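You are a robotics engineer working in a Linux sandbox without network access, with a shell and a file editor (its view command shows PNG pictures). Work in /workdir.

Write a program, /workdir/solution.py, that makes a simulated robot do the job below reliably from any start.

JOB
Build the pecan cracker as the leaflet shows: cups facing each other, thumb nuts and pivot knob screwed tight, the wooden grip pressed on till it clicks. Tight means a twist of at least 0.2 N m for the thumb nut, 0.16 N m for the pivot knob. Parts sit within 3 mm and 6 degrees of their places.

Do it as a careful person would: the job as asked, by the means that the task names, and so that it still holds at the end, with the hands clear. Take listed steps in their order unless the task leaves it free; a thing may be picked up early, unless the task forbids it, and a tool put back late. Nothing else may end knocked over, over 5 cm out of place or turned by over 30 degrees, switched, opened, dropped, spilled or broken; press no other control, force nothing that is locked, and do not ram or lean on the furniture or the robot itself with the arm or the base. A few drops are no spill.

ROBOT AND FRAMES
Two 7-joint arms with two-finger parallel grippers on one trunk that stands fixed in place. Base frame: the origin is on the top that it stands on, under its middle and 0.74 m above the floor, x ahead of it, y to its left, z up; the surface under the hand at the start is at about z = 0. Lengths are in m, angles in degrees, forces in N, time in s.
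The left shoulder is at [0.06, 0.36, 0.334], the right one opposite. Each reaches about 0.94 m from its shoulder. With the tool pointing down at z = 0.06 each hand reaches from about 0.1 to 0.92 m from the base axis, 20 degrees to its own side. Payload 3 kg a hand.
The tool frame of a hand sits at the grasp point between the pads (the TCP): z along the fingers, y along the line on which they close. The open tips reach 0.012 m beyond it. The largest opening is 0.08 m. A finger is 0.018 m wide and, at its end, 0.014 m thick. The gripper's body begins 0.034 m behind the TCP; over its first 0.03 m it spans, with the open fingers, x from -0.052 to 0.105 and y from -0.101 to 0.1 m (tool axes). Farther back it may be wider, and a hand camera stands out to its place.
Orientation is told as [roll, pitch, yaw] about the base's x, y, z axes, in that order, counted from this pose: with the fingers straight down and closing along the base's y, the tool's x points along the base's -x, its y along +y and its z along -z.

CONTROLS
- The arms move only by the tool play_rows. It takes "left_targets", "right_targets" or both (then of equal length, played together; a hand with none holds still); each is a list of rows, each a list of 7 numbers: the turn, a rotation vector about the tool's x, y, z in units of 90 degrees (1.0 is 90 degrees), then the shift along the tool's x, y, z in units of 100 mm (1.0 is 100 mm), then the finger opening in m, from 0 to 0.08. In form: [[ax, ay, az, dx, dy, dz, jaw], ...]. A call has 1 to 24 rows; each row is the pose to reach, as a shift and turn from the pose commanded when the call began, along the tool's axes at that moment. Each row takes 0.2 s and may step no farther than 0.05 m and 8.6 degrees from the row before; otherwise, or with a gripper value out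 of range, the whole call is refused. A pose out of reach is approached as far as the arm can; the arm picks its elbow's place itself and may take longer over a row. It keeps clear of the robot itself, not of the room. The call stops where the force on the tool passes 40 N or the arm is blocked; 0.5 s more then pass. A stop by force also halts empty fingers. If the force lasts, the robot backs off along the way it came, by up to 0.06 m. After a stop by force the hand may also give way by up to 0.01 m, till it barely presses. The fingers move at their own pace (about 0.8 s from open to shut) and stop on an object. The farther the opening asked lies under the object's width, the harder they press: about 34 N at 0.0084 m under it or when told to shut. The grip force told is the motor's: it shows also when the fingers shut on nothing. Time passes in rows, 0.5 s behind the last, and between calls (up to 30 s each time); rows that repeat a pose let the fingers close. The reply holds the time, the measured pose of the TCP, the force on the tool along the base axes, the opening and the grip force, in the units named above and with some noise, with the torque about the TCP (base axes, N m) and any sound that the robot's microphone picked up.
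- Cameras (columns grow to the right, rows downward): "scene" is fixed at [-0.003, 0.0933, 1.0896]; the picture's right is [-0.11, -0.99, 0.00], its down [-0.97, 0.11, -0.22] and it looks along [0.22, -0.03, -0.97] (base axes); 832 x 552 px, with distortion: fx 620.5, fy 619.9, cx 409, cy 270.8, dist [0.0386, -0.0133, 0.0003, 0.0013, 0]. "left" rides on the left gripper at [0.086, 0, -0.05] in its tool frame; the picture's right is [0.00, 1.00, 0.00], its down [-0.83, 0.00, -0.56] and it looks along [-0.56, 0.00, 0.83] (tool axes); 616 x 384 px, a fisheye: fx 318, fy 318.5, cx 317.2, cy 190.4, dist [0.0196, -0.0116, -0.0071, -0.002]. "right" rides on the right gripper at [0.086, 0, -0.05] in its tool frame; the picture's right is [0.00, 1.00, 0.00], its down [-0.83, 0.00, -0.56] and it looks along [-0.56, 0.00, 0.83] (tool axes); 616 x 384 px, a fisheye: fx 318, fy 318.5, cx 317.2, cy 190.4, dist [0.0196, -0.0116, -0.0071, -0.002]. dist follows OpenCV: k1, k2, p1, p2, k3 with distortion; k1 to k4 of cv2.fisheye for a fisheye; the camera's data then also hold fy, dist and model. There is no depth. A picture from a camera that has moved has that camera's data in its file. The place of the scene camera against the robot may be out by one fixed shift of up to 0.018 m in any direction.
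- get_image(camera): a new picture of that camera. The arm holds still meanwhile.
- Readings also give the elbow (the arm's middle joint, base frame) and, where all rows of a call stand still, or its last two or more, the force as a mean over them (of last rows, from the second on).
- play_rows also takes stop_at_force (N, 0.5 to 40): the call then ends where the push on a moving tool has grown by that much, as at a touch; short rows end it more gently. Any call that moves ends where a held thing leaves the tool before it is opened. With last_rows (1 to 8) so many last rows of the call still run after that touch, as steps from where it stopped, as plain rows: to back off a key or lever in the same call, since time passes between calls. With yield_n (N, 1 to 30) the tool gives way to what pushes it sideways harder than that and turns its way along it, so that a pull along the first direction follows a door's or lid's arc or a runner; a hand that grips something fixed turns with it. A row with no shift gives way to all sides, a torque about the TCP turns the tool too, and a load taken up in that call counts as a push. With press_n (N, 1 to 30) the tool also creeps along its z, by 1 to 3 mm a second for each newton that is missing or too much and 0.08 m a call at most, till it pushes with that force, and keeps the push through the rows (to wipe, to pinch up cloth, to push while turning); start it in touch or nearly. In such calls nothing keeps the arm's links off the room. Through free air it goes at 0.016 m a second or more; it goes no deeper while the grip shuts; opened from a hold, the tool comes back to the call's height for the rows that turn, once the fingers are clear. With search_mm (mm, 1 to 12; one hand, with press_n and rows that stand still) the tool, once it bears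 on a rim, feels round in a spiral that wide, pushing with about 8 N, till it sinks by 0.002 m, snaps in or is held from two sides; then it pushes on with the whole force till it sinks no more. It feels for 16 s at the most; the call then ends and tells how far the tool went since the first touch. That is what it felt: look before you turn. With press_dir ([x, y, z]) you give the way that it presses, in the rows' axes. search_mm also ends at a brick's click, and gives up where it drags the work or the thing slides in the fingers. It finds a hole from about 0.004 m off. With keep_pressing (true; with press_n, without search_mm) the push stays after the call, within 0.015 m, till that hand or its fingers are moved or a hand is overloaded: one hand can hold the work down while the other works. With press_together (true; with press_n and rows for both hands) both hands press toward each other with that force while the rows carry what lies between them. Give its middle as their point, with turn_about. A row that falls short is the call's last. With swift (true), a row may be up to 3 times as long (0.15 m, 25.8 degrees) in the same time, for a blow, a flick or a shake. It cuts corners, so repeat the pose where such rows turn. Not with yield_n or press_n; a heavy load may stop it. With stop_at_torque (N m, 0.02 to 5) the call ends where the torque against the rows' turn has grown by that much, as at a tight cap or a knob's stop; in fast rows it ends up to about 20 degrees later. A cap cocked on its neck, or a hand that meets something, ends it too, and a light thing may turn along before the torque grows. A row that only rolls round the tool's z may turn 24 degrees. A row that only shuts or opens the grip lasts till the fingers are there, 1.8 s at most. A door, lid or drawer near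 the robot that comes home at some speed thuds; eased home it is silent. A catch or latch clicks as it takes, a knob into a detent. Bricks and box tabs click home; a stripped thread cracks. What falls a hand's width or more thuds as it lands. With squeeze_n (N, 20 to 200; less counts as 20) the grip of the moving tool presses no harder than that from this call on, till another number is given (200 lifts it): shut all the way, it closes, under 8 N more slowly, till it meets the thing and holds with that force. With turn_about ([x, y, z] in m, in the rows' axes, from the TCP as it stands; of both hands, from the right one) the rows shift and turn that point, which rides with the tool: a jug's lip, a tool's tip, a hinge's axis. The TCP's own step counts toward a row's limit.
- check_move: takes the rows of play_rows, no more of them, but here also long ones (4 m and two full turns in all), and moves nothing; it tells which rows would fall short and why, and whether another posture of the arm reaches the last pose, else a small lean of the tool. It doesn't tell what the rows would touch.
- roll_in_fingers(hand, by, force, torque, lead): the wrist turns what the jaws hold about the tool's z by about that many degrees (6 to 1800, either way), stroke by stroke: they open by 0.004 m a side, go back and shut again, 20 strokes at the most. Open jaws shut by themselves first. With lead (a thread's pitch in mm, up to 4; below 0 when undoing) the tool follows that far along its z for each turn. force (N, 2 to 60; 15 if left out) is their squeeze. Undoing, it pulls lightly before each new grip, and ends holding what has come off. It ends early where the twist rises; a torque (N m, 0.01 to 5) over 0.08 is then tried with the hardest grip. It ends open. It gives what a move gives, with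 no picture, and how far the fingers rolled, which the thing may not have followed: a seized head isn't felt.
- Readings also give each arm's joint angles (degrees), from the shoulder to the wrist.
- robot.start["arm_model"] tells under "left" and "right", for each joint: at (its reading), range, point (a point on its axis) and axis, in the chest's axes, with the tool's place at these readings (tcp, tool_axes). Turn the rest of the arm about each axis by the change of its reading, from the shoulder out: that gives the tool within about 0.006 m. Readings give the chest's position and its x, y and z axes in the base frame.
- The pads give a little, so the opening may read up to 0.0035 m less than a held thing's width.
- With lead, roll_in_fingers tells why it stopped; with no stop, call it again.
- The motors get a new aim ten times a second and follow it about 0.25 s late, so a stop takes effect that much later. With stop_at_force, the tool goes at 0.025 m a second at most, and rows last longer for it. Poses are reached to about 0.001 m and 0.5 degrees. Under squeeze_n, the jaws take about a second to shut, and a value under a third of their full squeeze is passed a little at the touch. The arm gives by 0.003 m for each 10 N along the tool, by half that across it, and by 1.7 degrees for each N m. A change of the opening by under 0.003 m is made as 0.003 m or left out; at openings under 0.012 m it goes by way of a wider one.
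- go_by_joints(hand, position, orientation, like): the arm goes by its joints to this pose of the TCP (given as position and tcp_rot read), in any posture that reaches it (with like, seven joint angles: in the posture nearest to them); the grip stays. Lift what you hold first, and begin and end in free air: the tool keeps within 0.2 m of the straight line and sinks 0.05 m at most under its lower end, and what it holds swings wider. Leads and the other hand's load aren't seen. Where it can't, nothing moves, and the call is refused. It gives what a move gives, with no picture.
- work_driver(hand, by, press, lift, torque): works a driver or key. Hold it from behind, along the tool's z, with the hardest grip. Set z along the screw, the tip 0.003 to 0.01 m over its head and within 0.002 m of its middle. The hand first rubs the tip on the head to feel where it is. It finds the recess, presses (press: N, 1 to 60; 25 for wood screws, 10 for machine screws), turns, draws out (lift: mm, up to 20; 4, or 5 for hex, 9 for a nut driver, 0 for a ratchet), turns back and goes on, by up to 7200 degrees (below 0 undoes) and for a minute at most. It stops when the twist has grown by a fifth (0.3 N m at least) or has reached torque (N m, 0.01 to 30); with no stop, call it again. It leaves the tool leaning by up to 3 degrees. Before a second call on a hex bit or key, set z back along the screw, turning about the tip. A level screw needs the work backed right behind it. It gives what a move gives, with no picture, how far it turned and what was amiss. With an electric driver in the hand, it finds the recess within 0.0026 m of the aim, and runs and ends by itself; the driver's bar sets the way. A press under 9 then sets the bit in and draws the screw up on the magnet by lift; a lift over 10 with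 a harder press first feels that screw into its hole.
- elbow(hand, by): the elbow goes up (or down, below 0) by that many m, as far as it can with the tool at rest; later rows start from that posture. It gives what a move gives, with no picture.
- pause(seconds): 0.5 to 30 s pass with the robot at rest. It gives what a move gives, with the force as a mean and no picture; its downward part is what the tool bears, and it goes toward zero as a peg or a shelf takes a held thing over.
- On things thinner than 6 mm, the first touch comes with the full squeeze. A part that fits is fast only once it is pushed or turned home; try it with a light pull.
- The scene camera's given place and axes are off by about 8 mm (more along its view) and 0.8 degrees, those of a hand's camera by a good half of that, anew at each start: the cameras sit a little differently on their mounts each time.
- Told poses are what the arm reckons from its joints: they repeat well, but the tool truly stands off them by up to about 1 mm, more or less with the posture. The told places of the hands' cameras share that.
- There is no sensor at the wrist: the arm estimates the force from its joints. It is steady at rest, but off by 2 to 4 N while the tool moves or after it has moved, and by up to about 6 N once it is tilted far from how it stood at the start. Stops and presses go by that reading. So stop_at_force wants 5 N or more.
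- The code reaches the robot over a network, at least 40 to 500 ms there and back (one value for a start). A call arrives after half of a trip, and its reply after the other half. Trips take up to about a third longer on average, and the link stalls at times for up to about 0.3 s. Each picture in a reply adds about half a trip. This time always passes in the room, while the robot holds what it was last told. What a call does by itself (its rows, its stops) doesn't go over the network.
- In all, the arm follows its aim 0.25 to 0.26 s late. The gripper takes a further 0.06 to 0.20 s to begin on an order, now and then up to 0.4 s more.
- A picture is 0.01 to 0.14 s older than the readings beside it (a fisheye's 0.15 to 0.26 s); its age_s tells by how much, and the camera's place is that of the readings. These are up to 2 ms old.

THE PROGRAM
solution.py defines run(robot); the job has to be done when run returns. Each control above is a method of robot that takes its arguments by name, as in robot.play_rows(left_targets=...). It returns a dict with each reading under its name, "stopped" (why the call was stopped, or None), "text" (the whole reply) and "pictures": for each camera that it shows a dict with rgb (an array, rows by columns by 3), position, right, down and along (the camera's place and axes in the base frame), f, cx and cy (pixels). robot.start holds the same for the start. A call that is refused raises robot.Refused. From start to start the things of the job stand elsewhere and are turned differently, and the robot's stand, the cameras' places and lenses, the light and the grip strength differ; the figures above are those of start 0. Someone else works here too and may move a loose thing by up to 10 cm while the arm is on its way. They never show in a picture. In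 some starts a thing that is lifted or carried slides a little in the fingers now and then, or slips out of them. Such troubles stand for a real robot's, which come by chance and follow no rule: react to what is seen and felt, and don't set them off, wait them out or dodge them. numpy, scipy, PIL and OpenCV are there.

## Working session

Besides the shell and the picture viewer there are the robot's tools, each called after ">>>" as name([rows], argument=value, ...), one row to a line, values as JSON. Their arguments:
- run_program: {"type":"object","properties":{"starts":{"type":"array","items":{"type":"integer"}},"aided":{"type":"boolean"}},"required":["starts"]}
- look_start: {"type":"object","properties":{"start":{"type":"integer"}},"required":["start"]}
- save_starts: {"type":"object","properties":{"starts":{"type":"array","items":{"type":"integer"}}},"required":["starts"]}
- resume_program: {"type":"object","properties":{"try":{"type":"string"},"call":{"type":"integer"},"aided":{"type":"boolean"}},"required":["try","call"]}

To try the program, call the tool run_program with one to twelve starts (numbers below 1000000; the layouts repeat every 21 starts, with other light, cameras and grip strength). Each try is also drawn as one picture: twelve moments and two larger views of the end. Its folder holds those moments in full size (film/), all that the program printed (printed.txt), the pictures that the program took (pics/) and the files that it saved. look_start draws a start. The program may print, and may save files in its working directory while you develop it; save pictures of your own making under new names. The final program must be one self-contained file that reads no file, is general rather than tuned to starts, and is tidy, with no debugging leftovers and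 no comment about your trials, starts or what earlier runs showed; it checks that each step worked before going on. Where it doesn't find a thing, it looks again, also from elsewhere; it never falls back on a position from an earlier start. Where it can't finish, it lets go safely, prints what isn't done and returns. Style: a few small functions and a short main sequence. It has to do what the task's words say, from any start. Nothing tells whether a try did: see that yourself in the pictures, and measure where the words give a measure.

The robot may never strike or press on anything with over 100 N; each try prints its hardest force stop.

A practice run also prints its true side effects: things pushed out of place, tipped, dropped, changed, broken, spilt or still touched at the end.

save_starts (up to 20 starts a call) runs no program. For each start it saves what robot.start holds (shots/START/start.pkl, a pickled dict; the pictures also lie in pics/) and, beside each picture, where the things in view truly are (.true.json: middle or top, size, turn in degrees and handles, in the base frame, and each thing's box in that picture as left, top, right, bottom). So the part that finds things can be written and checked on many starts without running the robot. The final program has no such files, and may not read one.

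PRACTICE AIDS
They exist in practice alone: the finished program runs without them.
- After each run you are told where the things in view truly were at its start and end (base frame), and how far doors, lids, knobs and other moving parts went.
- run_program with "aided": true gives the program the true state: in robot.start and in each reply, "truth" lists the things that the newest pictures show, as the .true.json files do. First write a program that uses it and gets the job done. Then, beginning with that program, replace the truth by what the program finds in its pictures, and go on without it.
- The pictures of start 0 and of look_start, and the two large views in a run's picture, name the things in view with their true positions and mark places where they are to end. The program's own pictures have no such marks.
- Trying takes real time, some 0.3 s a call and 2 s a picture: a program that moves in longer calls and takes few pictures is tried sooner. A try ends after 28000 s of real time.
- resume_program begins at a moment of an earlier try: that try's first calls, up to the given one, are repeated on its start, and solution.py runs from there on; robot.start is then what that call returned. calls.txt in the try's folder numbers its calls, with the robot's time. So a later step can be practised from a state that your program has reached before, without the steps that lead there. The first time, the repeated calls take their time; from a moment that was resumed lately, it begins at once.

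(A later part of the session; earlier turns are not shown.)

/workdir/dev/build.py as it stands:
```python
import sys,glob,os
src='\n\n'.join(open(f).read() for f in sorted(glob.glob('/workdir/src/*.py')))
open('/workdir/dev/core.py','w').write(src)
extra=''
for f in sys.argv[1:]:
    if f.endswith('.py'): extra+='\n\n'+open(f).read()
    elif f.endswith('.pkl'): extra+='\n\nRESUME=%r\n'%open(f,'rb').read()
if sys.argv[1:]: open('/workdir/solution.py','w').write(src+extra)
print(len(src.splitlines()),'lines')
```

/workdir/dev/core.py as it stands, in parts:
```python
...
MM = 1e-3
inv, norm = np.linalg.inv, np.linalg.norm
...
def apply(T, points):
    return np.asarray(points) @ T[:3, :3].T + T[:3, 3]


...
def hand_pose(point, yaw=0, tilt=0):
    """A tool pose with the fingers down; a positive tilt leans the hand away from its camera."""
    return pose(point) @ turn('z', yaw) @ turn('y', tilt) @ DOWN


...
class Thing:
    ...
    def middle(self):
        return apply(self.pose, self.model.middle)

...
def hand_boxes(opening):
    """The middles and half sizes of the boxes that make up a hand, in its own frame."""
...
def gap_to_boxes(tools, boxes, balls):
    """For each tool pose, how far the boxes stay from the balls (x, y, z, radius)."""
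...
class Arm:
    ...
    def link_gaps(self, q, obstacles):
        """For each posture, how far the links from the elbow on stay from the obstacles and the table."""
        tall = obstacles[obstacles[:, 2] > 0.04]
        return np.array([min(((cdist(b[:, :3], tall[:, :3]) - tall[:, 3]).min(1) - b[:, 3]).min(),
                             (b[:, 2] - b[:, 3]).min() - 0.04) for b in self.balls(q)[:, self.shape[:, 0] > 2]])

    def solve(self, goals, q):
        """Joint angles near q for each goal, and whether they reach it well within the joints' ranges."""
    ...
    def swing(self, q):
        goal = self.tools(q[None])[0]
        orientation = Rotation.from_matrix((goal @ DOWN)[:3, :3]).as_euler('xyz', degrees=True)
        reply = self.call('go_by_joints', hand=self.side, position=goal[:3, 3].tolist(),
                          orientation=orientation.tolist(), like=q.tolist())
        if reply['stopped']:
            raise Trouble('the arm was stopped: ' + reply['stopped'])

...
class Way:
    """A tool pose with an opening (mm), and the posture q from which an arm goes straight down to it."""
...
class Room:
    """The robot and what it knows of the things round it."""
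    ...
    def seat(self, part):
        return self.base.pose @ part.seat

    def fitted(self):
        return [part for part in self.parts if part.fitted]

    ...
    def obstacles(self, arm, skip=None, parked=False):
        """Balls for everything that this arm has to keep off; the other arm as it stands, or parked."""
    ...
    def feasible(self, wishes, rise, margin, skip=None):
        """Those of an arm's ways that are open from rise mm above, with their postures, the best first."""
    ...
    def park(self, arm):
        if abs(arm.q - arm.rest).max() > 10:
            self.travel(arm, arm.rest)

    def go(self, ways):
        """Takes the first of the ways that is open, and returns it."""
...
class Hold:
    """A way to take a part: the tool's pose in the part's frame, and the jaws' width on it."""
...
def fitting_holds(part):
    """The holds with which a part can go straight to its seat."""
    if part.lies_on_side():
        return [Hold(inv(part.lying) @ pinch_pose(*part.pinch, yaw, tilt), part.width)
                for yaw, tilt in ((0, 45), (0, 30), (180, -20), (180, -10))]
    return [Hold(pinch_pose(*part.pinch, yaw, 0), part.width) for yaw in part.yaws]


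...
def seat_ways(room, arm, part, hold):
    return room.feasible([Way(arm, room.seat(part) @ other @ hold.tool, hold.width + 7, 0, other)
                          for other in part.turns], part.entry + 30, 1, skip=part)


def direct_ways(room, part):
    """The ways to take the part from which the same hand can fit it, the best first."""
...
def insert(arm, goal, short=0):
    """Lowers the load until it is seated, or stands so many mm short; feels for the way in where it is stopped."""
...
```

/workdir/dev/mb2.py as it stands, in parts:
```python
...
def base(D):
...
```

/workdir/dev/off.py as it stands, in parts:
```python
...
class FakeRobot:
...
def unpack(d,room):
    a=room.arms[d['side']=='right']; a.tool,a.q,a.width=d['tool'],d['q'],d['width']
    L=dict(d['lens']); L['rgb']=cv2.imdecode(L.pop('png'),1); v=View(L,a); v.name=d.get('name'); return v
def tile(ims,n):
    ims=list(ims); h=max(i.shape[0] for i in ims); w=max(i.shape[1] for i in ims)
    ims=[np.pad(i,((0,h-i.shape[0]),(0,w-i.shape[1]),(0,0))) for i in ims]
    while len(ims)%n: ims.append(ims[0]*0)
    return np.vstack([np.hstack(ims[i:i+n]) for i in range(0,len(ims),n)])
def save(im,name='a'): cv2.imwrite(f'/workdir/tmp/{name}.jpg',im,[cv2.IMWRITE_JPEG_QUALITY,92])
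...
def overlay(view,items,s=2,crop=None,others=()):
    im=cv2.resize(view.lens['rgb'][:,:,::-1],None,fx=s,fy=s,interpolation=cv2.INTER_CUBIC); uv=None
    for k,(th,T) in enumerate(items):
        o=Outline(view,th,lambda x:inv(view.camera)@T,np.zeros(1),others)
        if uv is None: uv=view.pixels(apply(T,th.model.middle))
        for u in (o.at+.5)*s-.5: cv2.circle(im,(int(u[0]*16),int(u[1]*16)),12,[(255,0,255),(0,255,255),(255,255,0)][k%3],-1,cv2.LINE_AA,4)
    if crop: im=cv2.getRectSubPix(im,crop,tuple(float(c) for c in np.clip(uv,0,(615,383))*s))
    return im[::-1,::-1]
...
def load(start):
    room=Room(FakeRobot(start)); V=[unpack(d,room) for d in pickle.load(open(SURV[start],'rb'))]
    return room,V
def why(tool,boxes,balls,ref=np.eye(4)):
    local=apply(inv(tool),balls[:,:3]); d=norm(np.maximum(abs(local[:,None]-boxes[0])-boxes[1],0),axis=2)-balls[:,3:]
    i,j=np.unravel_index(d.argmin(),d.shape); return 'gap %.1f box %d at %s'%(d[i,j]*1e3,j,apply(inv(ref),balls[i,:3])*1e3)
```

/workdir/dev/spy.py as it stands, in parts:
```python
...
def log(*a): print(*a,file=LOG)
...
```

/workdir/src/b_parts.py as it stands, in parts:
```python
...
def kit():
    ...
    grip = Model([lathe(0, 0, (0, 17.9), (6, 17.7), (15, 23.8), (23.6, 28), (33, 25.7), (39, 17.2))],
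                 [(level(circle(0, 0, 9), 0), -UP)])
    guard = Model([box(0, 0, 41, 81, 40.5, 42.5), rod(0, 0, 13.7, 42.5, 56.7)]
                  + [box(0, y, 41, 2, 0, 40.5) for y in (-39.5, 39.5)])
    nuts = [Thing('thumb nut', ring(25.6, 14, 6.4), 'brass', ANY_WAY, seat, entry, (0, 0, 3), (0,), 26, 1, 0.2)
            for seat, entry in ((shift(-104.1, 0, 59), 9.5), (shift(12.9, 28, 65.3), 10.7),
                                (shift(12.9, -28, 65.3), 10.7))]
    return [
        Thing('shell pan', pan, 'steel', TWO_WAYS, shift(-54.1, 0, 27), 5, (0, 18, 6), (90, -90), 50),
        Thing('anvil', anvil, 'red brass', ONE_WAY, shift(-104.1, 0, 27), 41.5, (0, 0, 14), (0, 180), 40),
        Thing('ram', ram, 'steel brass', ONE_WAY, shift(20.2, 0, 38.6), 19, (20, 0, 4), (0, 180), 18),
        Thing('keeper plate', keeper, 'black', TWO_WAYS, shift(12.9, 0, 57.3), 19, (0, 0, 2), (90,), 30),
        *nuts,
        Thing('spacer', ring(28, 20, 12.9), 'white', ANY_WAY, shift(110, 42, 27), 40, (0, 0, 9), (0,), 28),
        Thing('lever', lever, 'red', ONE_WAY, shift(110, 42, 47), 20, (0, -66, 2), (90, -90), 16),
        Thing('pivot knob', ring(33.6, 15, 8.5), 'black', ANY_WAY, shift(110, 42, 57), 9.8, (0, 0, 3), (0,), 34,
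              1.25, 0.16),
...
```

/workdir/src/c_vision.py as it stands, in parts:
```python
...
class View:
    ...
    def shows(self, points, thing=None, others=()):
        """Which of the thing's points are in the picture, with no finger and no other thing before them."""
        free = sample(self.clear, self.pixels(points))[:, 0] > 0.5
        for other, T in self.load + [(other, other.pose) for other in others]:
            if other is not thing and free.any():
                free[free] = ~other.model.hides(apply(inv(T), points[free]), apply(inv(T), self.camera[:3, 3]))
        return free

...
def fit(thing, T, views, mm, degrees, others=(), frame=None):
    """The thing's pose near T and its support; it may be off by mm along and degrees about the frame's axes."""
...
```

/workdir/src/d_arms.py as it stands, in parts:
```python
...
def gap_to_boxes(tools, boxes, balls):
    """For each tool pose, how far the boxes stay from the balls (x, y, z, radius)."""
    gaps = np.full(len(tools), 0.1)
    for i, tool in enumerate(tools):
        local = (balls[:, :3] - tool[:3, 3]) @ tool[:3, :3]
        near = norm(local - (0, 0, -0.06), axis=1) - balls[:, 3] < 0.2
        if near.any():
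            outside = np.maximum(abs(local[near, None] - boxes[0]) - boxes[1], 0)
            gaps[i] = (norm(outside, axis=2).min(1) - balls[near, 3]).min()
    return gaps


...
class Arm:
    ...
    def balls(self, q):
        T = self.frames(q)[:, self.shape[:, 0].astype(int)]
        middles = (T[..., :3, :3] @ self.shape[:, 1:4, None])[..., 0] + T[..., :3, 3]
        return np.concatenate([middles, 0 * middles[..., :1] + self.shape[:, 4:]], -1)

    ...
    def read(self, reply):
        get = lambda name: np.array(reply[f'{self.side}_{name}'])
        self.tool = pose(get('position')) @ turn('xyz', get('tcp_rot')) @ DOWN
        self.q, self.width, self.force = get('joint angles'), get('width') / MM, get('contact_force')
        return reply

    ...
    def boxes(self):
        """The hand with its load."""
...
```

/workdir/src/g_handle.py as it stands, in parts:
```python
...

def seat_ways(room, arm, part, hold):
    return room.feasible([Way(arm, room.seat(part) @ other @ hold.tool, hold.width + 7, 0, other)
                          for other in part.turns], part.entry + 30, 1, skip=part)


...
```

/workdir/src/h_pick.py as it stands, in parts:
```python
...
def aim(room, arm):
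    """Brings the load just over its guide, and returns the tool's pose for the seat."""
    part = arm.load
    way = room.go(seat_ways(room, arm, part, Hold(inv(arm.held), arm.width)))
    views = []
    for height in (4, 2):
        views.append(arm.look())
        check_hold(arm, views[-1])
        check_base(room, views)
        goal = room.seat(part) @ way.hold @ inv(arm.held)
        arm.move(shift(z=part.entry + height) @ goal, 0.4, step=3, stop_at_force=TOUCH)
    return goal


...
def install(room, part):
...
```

```bash
cd /workdir && cat >> dev/off.py <<'EOF'
def things(room): return [room.base,room.leaflet,*room.parts]
def restore(room,st):
    for t,d in zip(things(room),st['things']): vars(t).update(d)
    for a,d in zip(room.arms,st['arms']): vars(a).update(d); a.load=None if d['load'] is None else room.parts[d['load']]
def rundir(run): return glob.glob('/workdir/runs/%s*'%run)[0]
def at(run,n,room=None):
    d=rundir(run); room=room or Room(FakeRobot(int(d.split('start')[1])))
    p=pickle.load(open(f'{d}/v/{n}.pkl','rb')); restore(room,p['state']); v=unpack(p,room); v.n=n; v.truth=p.get('truth'); return room,v
def fmt(T): return '%s %s'%((T[:3,3]*1e3).round(1),Rotation.from_matrix(T[:3,:3]).as_euler('xyz',degrees=True).round(1))
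EOF
cat > /tmp/q.py <<'EOF'
import sys; sys.path.insert(0,'/workdir/dev')
from off import *
room,v=at('012',59); arm=room.arms[0]; part=arm.load
print(fmt(inv(arm.held)), fmt(fitting_holds(part)[0].tool))
for o in part.turns:
    g=room.seat(part)@o@inv(arm.held)
    print(fmt(g),why(g,hand_boxes(56),room.obstacles(arm,part,True),room.base.pose))
print(seat_ways(room,arm,part,Hold(inv(arm.held),49)))
EOF
export OPENBLAS_NUM_THREADS=1; python3 /tmp/q.py
```

```text
[ -0.  -17.7  17.7] [-180.     0.    90.1] [ 0. 18. 18.] [180.   0. -90.]
[335.9 103.6  44.7] [-180.     0.     0.1] gap 1.1 box 6 at [-88.6 -21.   31.6]
[371.3 103.5  44.7] [ 180.    -0.  -179.9] gap 1.1 box 9 at [-94.47  21.    31.6 ]
[Way(arm=<core.Arm object at 0x7f4b104ec830>, goal=array([[-1.  , -0.  , -0.  ,  0.37],
       [-0.  ,  1.  ,  0.  ,  0.1 ],
       [ 0.  ,  0.  , -1.  ,  0.04],
       [ 0.  ,  0.  ,  0.  ,  1.  ]]), opening=56, cost=np.float64(2.9965177225940836), hold=array([[-1., -0.,  0.,  0.],
       [ 0., -1.,  0.,  0.],
       [ 0.,  0.,  1.,  0.],
       [ 0.,  0.,  0.,  1.]]), q=array([ 39.77,   8.96,  -0.27, 155.12,   0.15,  15.93,  39.42])), Way(arm=<core.Arm object at 0x7f4b104ec830>, goal=array([[ 1.  ,  0.  , -0.  ,  0.34],
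       [ 0.  , -1.  ,  0.  ,  0.1 ],
       [-0.  , -0.  , -1.  ,  0.04],
       [ 0.  ,  0.  ,  0.  ,  1.  ]]), opening=56, cost=np.float64(3.1409754528112104), hold=array([[1., 0., 0., 0.],
       [0., 1., 0., 0.],
       [0., 0., 1., 0.],
       [0., 0., 0., 1.]]), q=array([  42.49,    6.15,    0.34,  159.87,   -0.15,   13.98, -136.96]))]
```

```bash
cd /workdir && python3 - <<'EOF'
p='src/d_arms.py'; s=open(p).read()
s=s.replace("""            outside = np.maximum(abs(local[near, None] - boxes[0]) - boxes[1], 0)
            gaps[i] = (norm(outside, axis=2).min(1) - balls[near, 3]).min()""","""            beyond = abs(local[near, None] - boxes[0]) - boxes[1]
            outside = norm(np.maximum(beyond, 0), axis=2) + np.minimum(beyond.max(2), 0)
            gaps[i] = (outside.min(1) - balls[near, 3]).min()""")
open(p,'w').write(s)
p='src/g_handle.py'; s=open(p).read()
s=s.replace("def seat_ways(room, arm, part, hold):","def seat_ways(room, arm, part, hold, margin=1):").replace("part.entry + 30, 1, skip=part)","part.entry + 30, margin, skip=part)")
open(p,'w').write(s)
p='src/h_pick.py'; s=open(p).read()
s=s.replace("Hold(inv(arm.held), arm.width)))","Hold(inv(arm.held), arm.width), -1))")
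open(p,'w').write(s)
p='src/b_parts.py'; s=open(p).read()
s=s.replace("(0, 18, 6)","(0, 18, 6.5)")
open(p,'w').write(s)
EOF
cat > dev/xall.py <<'EOF'
def MAIN(room):
    for part in room.parts:
        if not part.fitted: install(room, part)
EOF
ls runs/012_start0/v; python3 dev/build.py dev/spy.py dev/xall.py runs/012_start0/v/state48.pkl; sed -n 45,50p runs/012_start0/calls.txt | cut -c1-200
```

```text
11.pkl
13.pkl
15.pkl
17.pkl
19.pkl
21.pkl
23.pkl
25.pkl
27.pkl
30.pkl
32.pkl
34.pkl
36.pkl
38.pkl
40.pkl
42.pkl
44.pkl
46.pkl
48.pkl
5.pkl
52.pkl
55.pkl
59.pkl
7.pkl
9.pkl
state48.pkl
1241 lines
45 77.8 s go_by_joints
46 77.9 s get_image
47 80.0 s go_by_joints
48 80.1 s get_image
49 110.9 s go_by_joints
50 113.1 s go_by_joints
```

>>> resume_program(try="012_start0", call=48, aided=true)

```text
start 0: the program ran to its end; ended at 117 s after 32 calls; force stops 0; side effects: none; picture: runs/013_start0/film.png
truly, at the start (base frame, m): cracker base middle [0.355, 0.05, 0.038], turned -90.0 degrees; shell pan middle [0.456, 0.353, 0.006], turned -99.0 degrees; anvil block middle [0.239, 0.307, 0.016], turned -154.0 degrees; ram bar middle [0.147, 0.066, 0.017], turned 159.0 degrees; keeper plate middle [0.117, 0.19, 0.004], turned 15.0 degrees; pivot spacer middle [0.235, -0.095, 0.01], turned -140.0 degrees; cracker lever middle [0.312, -0.176, 0.013], turned -76.0 degrees; toggle link middle [0.514, -0.288, 0.004], turned 125.0 degrees; shell guard middle [0.293, 0.393, 0.029], turned -109.0 degrees; thumb nut middle [0.488, 0.179, 0.007], turned 45.0 degrees; thumb nut middle [0.464, 0.11, 0.007], turned 91.0 degrees; thumb nut middle [0.411, 0.277, 0.007], turned -102.0 degrees; pivot knob middle [0.174, -0.038, 0.008], turned 146.0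 degrees; lever grip middle [0.026, -0.18, 0.014], turned -23.0 degrees; leaflet middle [0.631, 0.02, 0.133], turned -90.0 degrees
truly, at the end (base frame, m): cracker base middle [0.355, 0.05, 0.038], turned -90.0 degrees; shell pan middle [0.354, 0.104, 0.035], turned -90.0 degrees; anvil block middle [0.239, 0.307, 0.016], turned -154.0 degrees; ram bar middle [0.147, 0.066, 0.017], turned 159.0 degrees; keeper plate middle [0.117, 0.19, 0.004], turned 15.0 degrees; pivot spacer middle [0.235, -0.095, 0.01], turned -140.0 degrees; cracker lever middle [0.312, -0.176, 0.013], turned -76.0 degrees; toggle link middle [0.514, -0.288, 0.004], turned 125.0 degrees; shell guard middle [0.293, 0.393, 0.029], turned -109.0 degrees; thumb nut middle [0.488, 0.179, 0.007], turned 45.0 degrees; thumb nut middle [0.464, 0.11, 0.007], turned 91.0 degrees; thumb nut middle [0.411, 0.277, 0.007], turned -102.0 degrees; pivot knob middle [0.174, -0.038, 0.008], turned 146.0 degrees; lever grip middle [0.026, -0.18, 0.014], turned -23.0 degrees; leaflet middle [0.631, 0.02, 0.133], turned -90.0 degrees
EXC Trouble('go_by_joints was refused: it found no way there; nothing moved')
```

```bash
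cd /workdir && cut -c1-300 runs/013_start0/log.txt | grep -v "look" | head -70
```

```text
# 48 install shell pan
   direct_ways shell pan 8 [('l', 2.3, 68), ('l', 2.4, 68), ('l', 2.5, 68)] 0.4s
# 48 pick shell pan
    > 49 83s r go_by_joints   @ [ 420.1 -500.2  420.2] [0.0, 0.0, 0.2] w80.0 F [-3.0, 0.9, -0.2] 
    > 50 85s l go_by_joints   @ [472.8 350.   83.1] [0.0, 0.1, -9.4] w80.0 F [0.4, -1.2, -0.6] 
    > 51 86s l play_rows 1x[-0.  0.  0.]  @ [473.1 350.3  83.1] [0.0, 0.0, -9.7] w67.9 F [0.0, 0.0, -0.5] 
   fit shell pan [52] (4, 4, 0.5) -> 0.79 moved [-0.2  0.6 -0.5] [0.  0.  0.6]
   merit shell pan 0.79
    > 53 87s l play_rows 3x[0.4 0.8 8.2] {'stop_at_force': 8} @ [473.  350.9  75.1] [0.0, 0.1, -9.2] w67.9 F [2.3, 0.6, 0.3] 
    > 54 91s l play_rows 15x[ 0.1  0.2 57.2] {'stop_at_force': 8} @ [472.2 351.2  17.5] [0.0, 0.0, -8.7] w67.9 F [0.9, -1.7, -0.4] 
   fit shell pan [52, 55] (1.5, 1.5, 0.5) -> 0.79 moved [ 0.6 -0.2 -0.3] [ 0.   0.  -0.1]
   merit shell pan 0.78
    > 56 92s l play_rows 1x[-1.2 -0.1 -0.1] {'stop_at_force': 8} @ [474.4 351.1  17.9] [0.0, 0.0, -9.2] w67.9 F [0.8, 0.3, -0.3] 
    > 57 93s l play_rows 1x[ 0.9 -0.4  0.3] {'stop_at_force': 8} @ [472.9 351.2  17.7] [0.0, 0.0, -9.2] w67.9 F [0.7, -0.4, -0.8] 
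    > 58 94s l play_rows 1x[0. 0. 0.]  @ [473.1 351.2  17.8] [0.0, 0.0, -9.2] w48.7 F [1.0, -0.3, -0.4] 
   fit shell pan [59] (0.3, 0.5, 0.2) -> 0.76 moved [-0.6  0.4  0. ] [-0.1  0.  -0.1]
    > 60 96s l play_rows 4x[  0.   0. -65.]  @ [472.3 351.2  83.2] [0.0, 0.0, -9.2] w48.7 F [1.6, 1.6, -0.8] 
# 60 aim left
    > 61 98s l go_by_joints   @ [370.2 103.1 199.9] [0.0, 0.1, -0.5] w48.7 F [1.2, 1.3, -0.4] 
    > 62 100s l go_by_joints   @ [370.9 102.5  81.1] [0.0, 0.0, -0.6] w48.7 F [0.7, 1.2, 0.2] 
# 63 check_hold left
   fit shell pan [63] (0.15, 0.15, 0.15) -> 0.79 moved [0.2 0.2 0.2] [-0.1 -0.   0.2]
   fit shell pan [63] (3, 0.4, 3) -> 0.82 moved [-0.1  0.2  1.1] [-0.1  0.3  0. ]
   fit base [63] (1.5, 1.5, 0.7) -> 0.64 moved [ 0.6  1.5 -0.2] [0.  0.  0.2]
    > 64 102s l play_rows 9x[-0.   2.3 26.7] {'stop_at_force': 8} @ [370.8 105.1  54.2] [0.0, 0.0, 0.4] w48.7 F [2.4, 1.5, 0.5] 
    > 65 103s l play_rows 1x[-0.2 -0.3 -0.2] {'stop_at_force': 8} @ [370.8 105.1  54.2] [0.0, 0.0, -0.1] w48.7 F [3.1, 0.8, 1.0] 
    > 66 104s l play_rows 1x[-0.2 -0.3 -0.2] {'stop_at_force': 8} @ [370.7 105.1  54.1] [0.0, 0.0, -0.1] w48.7 F [3.2, 0.7, 1.0] 
    > 67 105s l play_rows 1x[-0.3 -0.3 -0.3] {'stop_at_force': 8} @ [371.7 105.   54.6] [0.0, 0.0, 0.4] w48.7 F [0.9, 0.4, 0.7] 
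# 68 check_hold left
   fit shell pan [68] (0.15, 0.15, 0.15) -> 0.80 moved [-0.  0. -0.] [-0. -0.  0.]
   fit shell pan [68] (3, 0.4, 3) -> 0.80 moved [-0.1  0.  -0.1] [-0.2 -0.  -0.1]
   fit base [63, 68] (1.5, 1.5, 0.7) -> 0.63 moved [-0.2 -0.2  0.2] [ 0.   0.  -0.1]
    > 69 106s l play_rows 1x[ 0.8 -0.5  2. ] {'stop_at_force': 8} @ [370.6 104.2  52.3] [0.1, 0.0, -0.1] w48.7 F [1.1, 0.6, -1.7] 
    > 70 107s l play_rows 1x[-0.3  0.3 -0.3] {'stop_at_force': 8} @ [370.8 104.5  52.8] [-0.5, 0.0, 0.0] w48.7 F [0.1, 2.2, -2.2] 
# 70 insert left
    > 71 108s l play_rows 5x[0.  0.1 9.2] {'stop_at_force': 8} @ [371.3 103.7  46.1] [-0.4, 0.4, -0.1] w48.7 F [0.7, -0.7, -0.3] stopped in row 5 (left hand): the force on the tool changed by as much as was asked; the commanded pose now lies on the row's line, as far along as the tool got
# 71 let_go left
    > 72 110s l play_rows 1x[ 0. -0.  0.]  @ [371.1 104.1  46.2] [-0.4, -0.1, -0.1] w56.8 F [-0.1, -0.2, -0.4] 
    > 73 111s l play_rows 5x[ -0.1  -0.2 -35. ]  @ [370.9 104.4  80.7] [-0.4, -0.1, -0.1] w56.8 F [0.5, 1.2, -1.7] 
# 74 install anvil
   direct_ways anvil 6 [('r', 0.3, 58), ('r', 0.6, 58), ('r', 1.9, 49)] 0.3s
# 74 pick anvil
    > 75 114s l go_by_joints   @ [419.8 500.  420.4] [0.0, -0.1, 0.1] w56.8 F [1.0, -2.2, -0.3] 
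    > 76 117s r go_by_joints   @ [ 470.  -116.6  300.5] [-0.2, 0.1, 9.2] w80.0 F [-1.6, 0.4, 2.3] 
  REFUSED 77 go_by_joints it found no way there; nothing moved
  REFUSED 78 go_by_joints it found no way there; nothing moved
  REFUSED 79 go_by_joints it found no way there; nothing moved
  REFUSED 80 go_by_joints it found no way there; nothing moved
!! TROUBLE in pick anvil : go_by_joints was refused: it found no way there; nothing moved
!! TROUBLE in install anvil : go_by_joints was refused: it found no way there; nothing moved
Traceback (most recent call last):
  File "solution.py", line 1324, in run
    st=pickle.loads(RESUME); room=Room(Spy(robot,st['start'],st['n'])); restore(room,st); MAIN(room)
                                                                                          ~~~~^^^^^^
  File "solution.py", line 1338, in MAIN
    if not part.fitted: install(room, part)
                        ~~~~~~~^^^^^^^^^^^^
  File "solution.py", line 1306, in g
    try: r=f(*a,**k)
           ~^^^^^^^^
  File "solution.py", line 1225, in install
    arm = fetch(room, part)
  File "solution.py", line 1182, in fetch
    arm = pick(room, part, ways)
  File "solution.py", line 1306, in g
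    try: r=f(*a,**k)
           ~^^^^^^^^
  File "solution.py", line 1088, in pick
    way = room.go(ways)
  File "solution.py", line 874, in go
```

```bash
cd /workdir && cat > dev/show.py <<'EOF'
import sys; sys.path.insert(0,'/workdir/dev')
from off import *
# show.py run n n n ... [-p] (plain) ; overlays base, fitted, load, loose parts
run=sys.argv[1]; ims=[]; plain='-p' in sys.argv; s=1 if '-s' in sys.argv else 1.5
for n in [a for a in sys.argv[2:] if a[0]!='-']:
    room,v=at(run,n)
    items=[(t,t.pose) for t in things(room) if t.pose is not None and t is not v.arm.load and t is not room.leaflet and norm(t.middle()-v.tool[:3,3])<0.25]+v.load
    items=[] if plain else [(t,T) for t,T in items if v.shows(apply(T,t.model.points),t).any()]
    im=overlay(v,items,s,others=[room.base]+room.fitted() if room.base.pose is not None else []).copy()
    cv2.putText(im,str(n),(5,20),0,.7,(0,255,255),2); ims.append(im)
save(tile(ims,min(len(ims),2 if s>1 else 3)))
EOF
export OPENBLAS_NUM_THREADS=1; python3 dev/show.py 013 55 63 68 74
```

```text
(no output)
```

View /workdir/tmp/a.jpg

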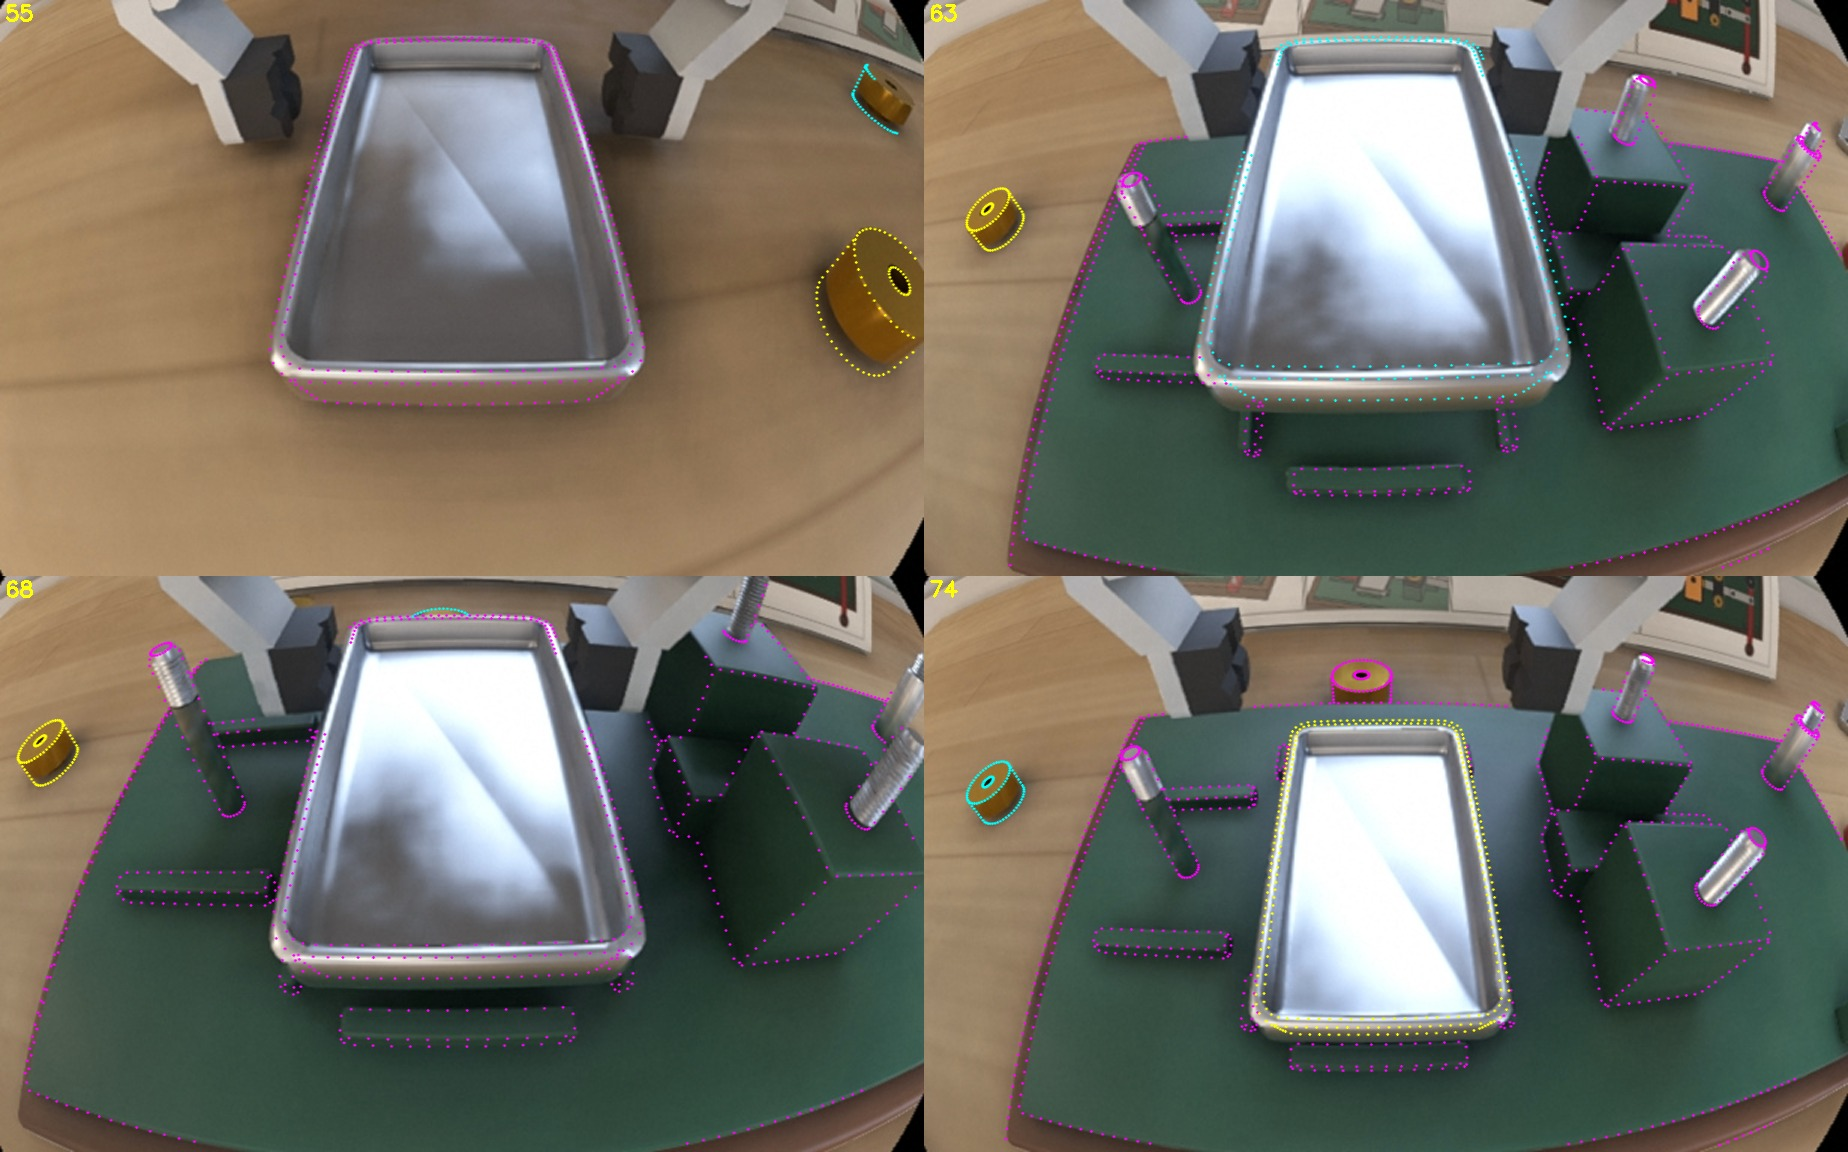

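```bash
cd /workdir && cat > /tmp/q.py <<'EOF'
import sys; sys.path.insert(0,'/workdir/dev')
from off import *
for n in (55,59,63,68,74):
    room,v=at('013',n); print(n,[t for t in v.truth if 'pan' in t['name']], v.tool[2,3])
p=room.parts[0]
T,s=fit(p,p.pose,[v],(1,1,2),(2,2,2)); print(fmt(inv(room.base.pose)@T),s)
for w in direct_ways(room,room.parts[1]): print(w.arm.side,w.cost,fmt(w.goal),w.q)
print(room.arms[0].rest)
EOF
export OPENBLAS_NUM_THREADS=1; python3 /tmp/q.py
```

```text
55 [{'name': 'shell pan', 'centre': [0.456, 0.353, 0.006], 'size': [0.05, 0.09, 0.011], 'yaw': -99.0, 'tilt': 0, 'foot_top_z': [0.0, 0.011]}] 0.0175
59 [{'name': 'shell pan', 'centre': [0.456, 0.354, 0.006], 'size': [0.05, 0.09, 0.011], 'yaw': -99.0, 'tilt': 0, 'foot_top_z': [0.0, 0.011]}] 0.0178
63 [{'name': 'shell pan', 'centre': [0.353, 0.103, 0.069], 'size': [0.05, 0.09, 0.011], 'yaw': -90.0, 'tilt': 0, 'foot_top_z': [0.063, 0.074]}] 0.0811
68 [{'name': 'shell pan', 'centre': [0.354, 0.105, 0.043], 'size': [0.05, 0.09, 0.011], 'yaw': -89.0, 'tilt': 0, 'foot_top_z': [0.037, 0.048]}] 0.0546
74 [{'name': 'shell pan', 'centre': [0.354, 0.104, 0.035], 'size': [0.05, 0.09, 0.011], 'yaw': -90.0, 'tilt': 3, 'foot_top_z': [0.027, 0.043]}] 0.0807
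[-53.2   0.1  25.9] [  1.    0.3 179.8] 0.8672888810229737
right 0.2849474857689044 [241.2 309.3  25.9] [ 180.    -0.  -154.4] [ 47.44  49.01  33.29  90.6  -32.55  50.37  67.27]
right 0.6321156882762095 [241.2 309.3  25.9] [-180.     0.    25.6] [  46.99   49.23   33.88   90.57  -33.14   50.56 -112.43]
right 1.8837847286461797 [241.2 309.3  25.9] [ 180.    -0.  -154.4] [ 47.44  49.01  33.29  90.6  -32.55  50.37  67.27]
right 2.2309529311534853 [241.2 309.3  25.9] [-180.     0.    25.6] [  46.99   49.23   33.88   90.57  -33.14   50.56 -112.43]
left 3.665698544740927 [241.2 309.3  25.9] [-180.     0.    25.6] [ -84.57  -15.06   83.02  169.   -129.86  -19.63  -24.63]
left 5.264535787618202 [241.2 309.3  25.9] [-180.     0.    25.6] [ -84.57  -15.06   83.02  169.   -129.86  -19.63  -24.63]
[-21.28 -31.34   0.02 136.36   0.01  74.98 -21.26]
```

View /workdir/runs/013_start0/film.png

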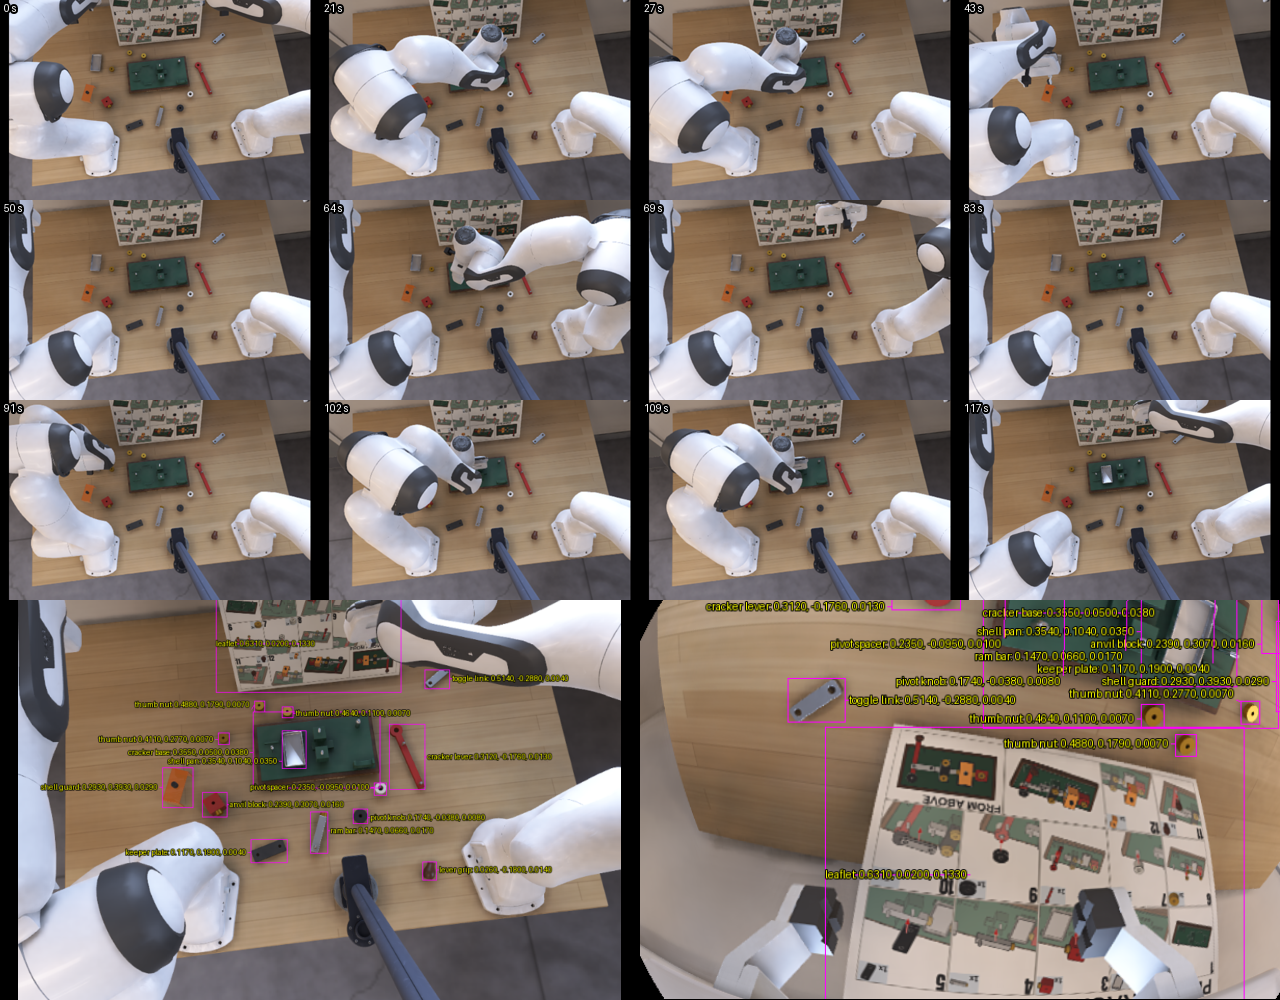

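```bash
cd /workdir && cat > dev/x3.py <<'EOF'
def MAIN(room):
    L,R=room.arms; rb=R.robot
    room.park(L)
    room.go(room.feasible([Way(R,hand_pose((.33,.1,.2),25))],0,10))
    def test(point,yaw,tilt=0):
        g=hand_pose(np.array(point)*MM,yaw,tilt); way=inv(R.tool)@g
        tw=Rotation.from_matrix(way[:3,:3]).as_rotvec(degrees=True)
        rows=[[*(t*tw/90).tolist(),*(t*way[:3,3]*10).tolist(),.05] for t in np.arange(1,21)/20]
        r=rb.r.check_move(right_targets=rows)
        obs=room.obstacles(R); q,ok=R.solve(g[None],R.q[None])
        log(point,yaw,'gap %.0f link %.0f'%(gap_to_boxes([g],hand_boxes(50),np.vstack([room.stand,L.balls(L.q[None])[0]]))[0]*1e3,R.link_gaps(q,obs)[0]*1e3),r['text'][:500])
    for p in ((241,309,91),(241,309,26),(241,250,91),(300,309,91),(200,200,30),(150,150,30),(120,190,15),(83,32,15),(300,400,30),(450,400,30)):
        for yaw in (25,115): test(p,yaw)
EOF
python3 dev/build.py dev/spy.py dev/x3.py runs/013_start0/v/state74.pkl
```

```text
1241 lines
```

>>> resume_program(try="013_start0", call=74, aided=true)

```text
start 0: the program ran to its end; ended at 119 s after 22 calls; force stops 0; side effects: none; picture: runs/014_start0/film.png
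truly, at the start (base frame, m): cracker base middle [0.355, 0.05, 0.038], turned -90.0 degrees; shell pan middle [0.456, 0.353, 0.006], turned -99.0 degrees; anvil block middle [0.239, 0.307, 0.016], turned -154.0 degrees; ram bar middle [0.147, 0.066, 0.017], turned 159.0 degrees; keeper plate middle [0.117, 0.19, 0.004], turned 15.0 degrees; pivot spacer middle [0.235, -0.095, 0.01], turned -140.0 degrees; cracker lever middle [0.312, -0.176, 0.013], turned -76.0 degrees; toggle link middle [0.514, -0.288, 0.004], turned 125.0 degrees; shell guard middle [0.293, 0.393, 0.029], turned -109.0 degrees; thumb nut middle [0.488, 0.179, 0.007], turned 45.0 degrees; thumb nut middle [0.464, 0.11, 0.007], turned 91.0 degrees; thumb nut middle [0.411, 0.277, 0.007], turned -102.0 degrees; pivot knob middle [0.174, -0.038, 0.008], turned 146.0 degrees; lever grip middle [0.026, -0.18, 0.014], turned -23.0 degrees; leaflet middle [0.631, 0.02, 0.133], turned -90.0 degrees
truly, at the end (base frame, m): cracker base middle [0.355, 0.05, 0.038], turned -90.0 degrees; shell pan middle [0.354, 0.104, 0.035], turned -90.0 degrees; anvil block middle [0.239, 0.307, 0.016], turned -154.0 degrees; ram bar middle [0.147, 0.066, 0.017], turned 159.0 degrees; keeper plate middle [0.117, 0.19, 0.004], turned 15.0 degrees; pivot spacer middle [0.235, -0.095, 0.01], turned -140.0 degrees; cracker lever middle [0.312, -0.176, 0.013], turned -76.0 degrees; toggle link middle [0.514, -0.288, 0.004], turned 125.0 degrees; shell guard middle [0.293, 0.393, 0.029], turned -109.0 degrees; thumb nut middle [0.488, 0.179, 0.007], turned 45.0 degrees; thumb nut middle [0.464, 0.11, 0.007], turned 91.0 degrees; thumb nut middle [0.411, 0.277, 0.007], turned -102.0 degrees; pivot knob middle [0.174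, -0.038, 0.008], turned 146.0 degrees; lever grip middle [0.026, -0.18, 0.014], turned -23.0 degrees; leaflet middle [0.631, 0.02, 0.133], turned -90.0 degrees
```

```bash
cd /workdir && cut -c1-600 runs/014_start0/log.txt | head -70; head -3 runs/014_start0/calls.txt; tail -3 runs/014_start0/calls.txt
```

```text
    > 75 114s l go_by_joints   @ [419.6 500.8 420.3] [0.0, -0.1, 0.2] w56.8 F [0.5, -1.6, -0.9] 
    > 76 117s r go_by_joints   @ [329.4 100.5 200.1] [-0.1, -0.1, 24.9] w80.0 F [-0.9, 0.2, 1.0] 
(241, 309, 91) 25 gap 40 link -25 every row is in reach
(241, 309, 91) 115 gap 30 link -25 every row is in reach
(241, 309, 26) 25 gap 36 link 14 every row is in reach
(241, 309, 26) 115 gap 29 link 14 every row is in reach
(241, 250, 91) 25 gap 50 link 17 every row is in reach
(241, 250, 91) 115 gap 56 link 17 every row is in reach
(300, 309, 91) 25 gap 94 link 13 every row is in reach
(300, 309, 91) 115 gap 84 link 13 every row is in reach
(200, 200, 30) 25 gap 34 link 45 every row is in reach
(200, 200, 30) 115 gap 76 link 45 every row is in reach
(150, 150, 30) 25 gap 47 link 46 every row is in reach
(150, 150, 30) 115 gap 49 link 46 every row is in reach
(120, 190, 15) 25 gap -3 link 18 right hand would fall short: row 17, 18, 19, 20 (row 17: the arm would meet the robot's body; short by 0.005 m and 0.0 degrees; no clear posture reaches the last pose from here; it does with the tool turned by [27.0, 13.0, 0.0] degrees about the base axes)
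(120, 190, 15) 115 gap 44 link 18 every row is in reach
(83, 32, 15) 25 gap -15 link 1 right hand would fall short: row 18, 19, 20 (row 18: the arm would meet the robot's body; short by 0.017 m and 0.0 degrees; no clear posture reaches the last pose from here; it does with the tool turned by [-13.0, 27.0, 0.0] degrees about the base axes)
(83, 32, 15) 115 gap -28 link 1 right hand would fall short: row 17, 18, 19, 20 (row 17: the arm would meet the robot's body; short by 0.007 m and 2.0 degrees; no clear posture reaches the last pose from here)
(300, 400, 30) 25 gap 66 link 29 every row is in reach
(300, 400, 30) 115 gap 71 link 29 every row is in reach
(450, 400, 30) 25 gap 100 link 48 right hand would fall short: row 18, 19, 20 (row 18: the arm is stretched; short by 0.02 m and 0.0 degrees; no clear posture reaches the last pose from here)
(450, 400, 30) 115 gap 100 link 48 right hand would fall short: row 18, 19, 20 (row 18: the arm is stretched; short by 0.02 m and 4.0 degrees; no clear posture reaches the last pose from here)
real 7 s cpu 1 s
base [353.9  50.8  -0. ] [ -0.1   0.  -89.9]
shell pan [1.  0.2 0.6] [  0.4   0.4 180. ]
1 1.8 s play_rows
2 3.4 s play_rows
3 6.0 s go_by_joints
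94 118.9 s check_move
95 119.0 s check_move
96 119.1 s check_move
```

```bash
cd /workdir && cat > dev/x3.py <<'EOF'
def MAIN(room):
    L,R=room.arms; rb=R.robot
    room.park(L)
    home=room.go(room.feasible([Way(R,hand_pose((.33,.1,.2),25))],0,10)).q
    def test(point,yaw,tilt=0):
        g=hand_pose(np.array(point)*MM,yaw,tilt)
        obs=room.obstacles(R); q,ok=R.solve(g[None],R.q[None])
        body=np.vstack([room.stand,L.balls(L.q[None])[0]])
        log(point,yaw,'gap %.0f link %.0f'%(gap_to_boxes([g],hand_boxes(50),body)[0]*1e3,R.link_gaps(q,body)[0]*1e3),q)
        try: R.swing(q[0]); R.swing(home)
        except Trouble as e: pass
    for p in ((241,309,91),(241,309,150),(241,280,91),(241,250,91),(300,309,130),(200,200,90),(150,150,90),(120,190,90),(130,60,90),(160,-220,90)):
        for yaw in (25,115): test(p,yaw)
EOF
python3 dev/build.py dev/spy.py dev/x3.py runs/013_start0/v/state74.pkl
```

```text
1241 lines
```

>>> resume_program(try="013_start0", call=74, aided=true)

```text
start 0: the program ran to its end; ended at 166 s after 32 calls; force stops 0; side effects: none; picture: runs/015_start0/film.png
truly, at the start (base frame, m): cracker base middle [0.355, 0.05, 0.038], turned -90.0 degrees; shell pan middle [0.456, 0.353, 0.006], turned -99.0 degrees; anvil block middle [0.239, 0.307, 0.016], turned -154.0 degrees; ram bar middle [0.147, 0.066, 0.017], turned 159.0 degrees; keeper plate middle [0.117, 0.19, 0.004], turned 15.0 degrees; pivot spacer middle [0.235, -0.095, 0.01], turned -140.0 degrees; cracker lever middle [0.312, -0.176, 0.013], turned -76.0 degrees; toggle link middle [0.514, -0.288, 0.004], turned 125.0 degrees; shell guard middle [0.293, 0.393, 0.029], turned -109.0 degrees; thumb nut middle [0.488, 0.179, 0.007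], turned 45.0 degrees; thumb nut middle [0.464, 0.11, 0.007], turned 91.0 degrees; thumb nut middle [0.411, 0.277, 0.007], turned -102.0 degrees; pivot knob middle [0.174, -0.038, 0.008], turned 146.0 degrees; lever grip middle [0.026, -0.18, 0.014], turned -23.0 degrees; leaflet middle [0.631, 0.02, 0.133], turned -90.0 degrees
truly, at the end (base frame, m): cracker base middle [0.355, 0.05, 0.038], turned -90.0 degrees; shell pan middle [0.354, 0.104, 0.035], turned -90.0 degrees; anvil block middle [0.239, 0.307, 0.016], turned -154.0 degrees; ram bar middle [0.147, 0.066, 0.017], turned 159.0 degrees; keeper plate middle [0.117, 0.19, 0.004], turned 15.0 degrees; pivot spacer middle [0.235, -0.095, 0.01], turned -140.0 degrees; cracker lever middle [0.312, -0.176, 0.013], turned -76.0 degrees; toggle link middle [0.514, -0.288, 0.004], turned 125.0 degrees; shell guard middle [0.293, 0.393, 0.029], turned -109.0 degrees; thumb nut middle [0.488, 0.179, 0.007], turned 45.0 degrees; thumb nut middle [0.464, 0.11, 0.007], turned 91.0 degrees; thumb nut middle [0.411, 0.277, 0.007], turned -102.0 degrees; pivot knob middle [0.174, -0.038, 0.008], turned 146.0 degrees; lever grip middle [0.026, -0.18, 0.014], turned -23.0 degrees; leaflet middle [0.631, 0.02, 0.133], turned -90.0 degrees
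```

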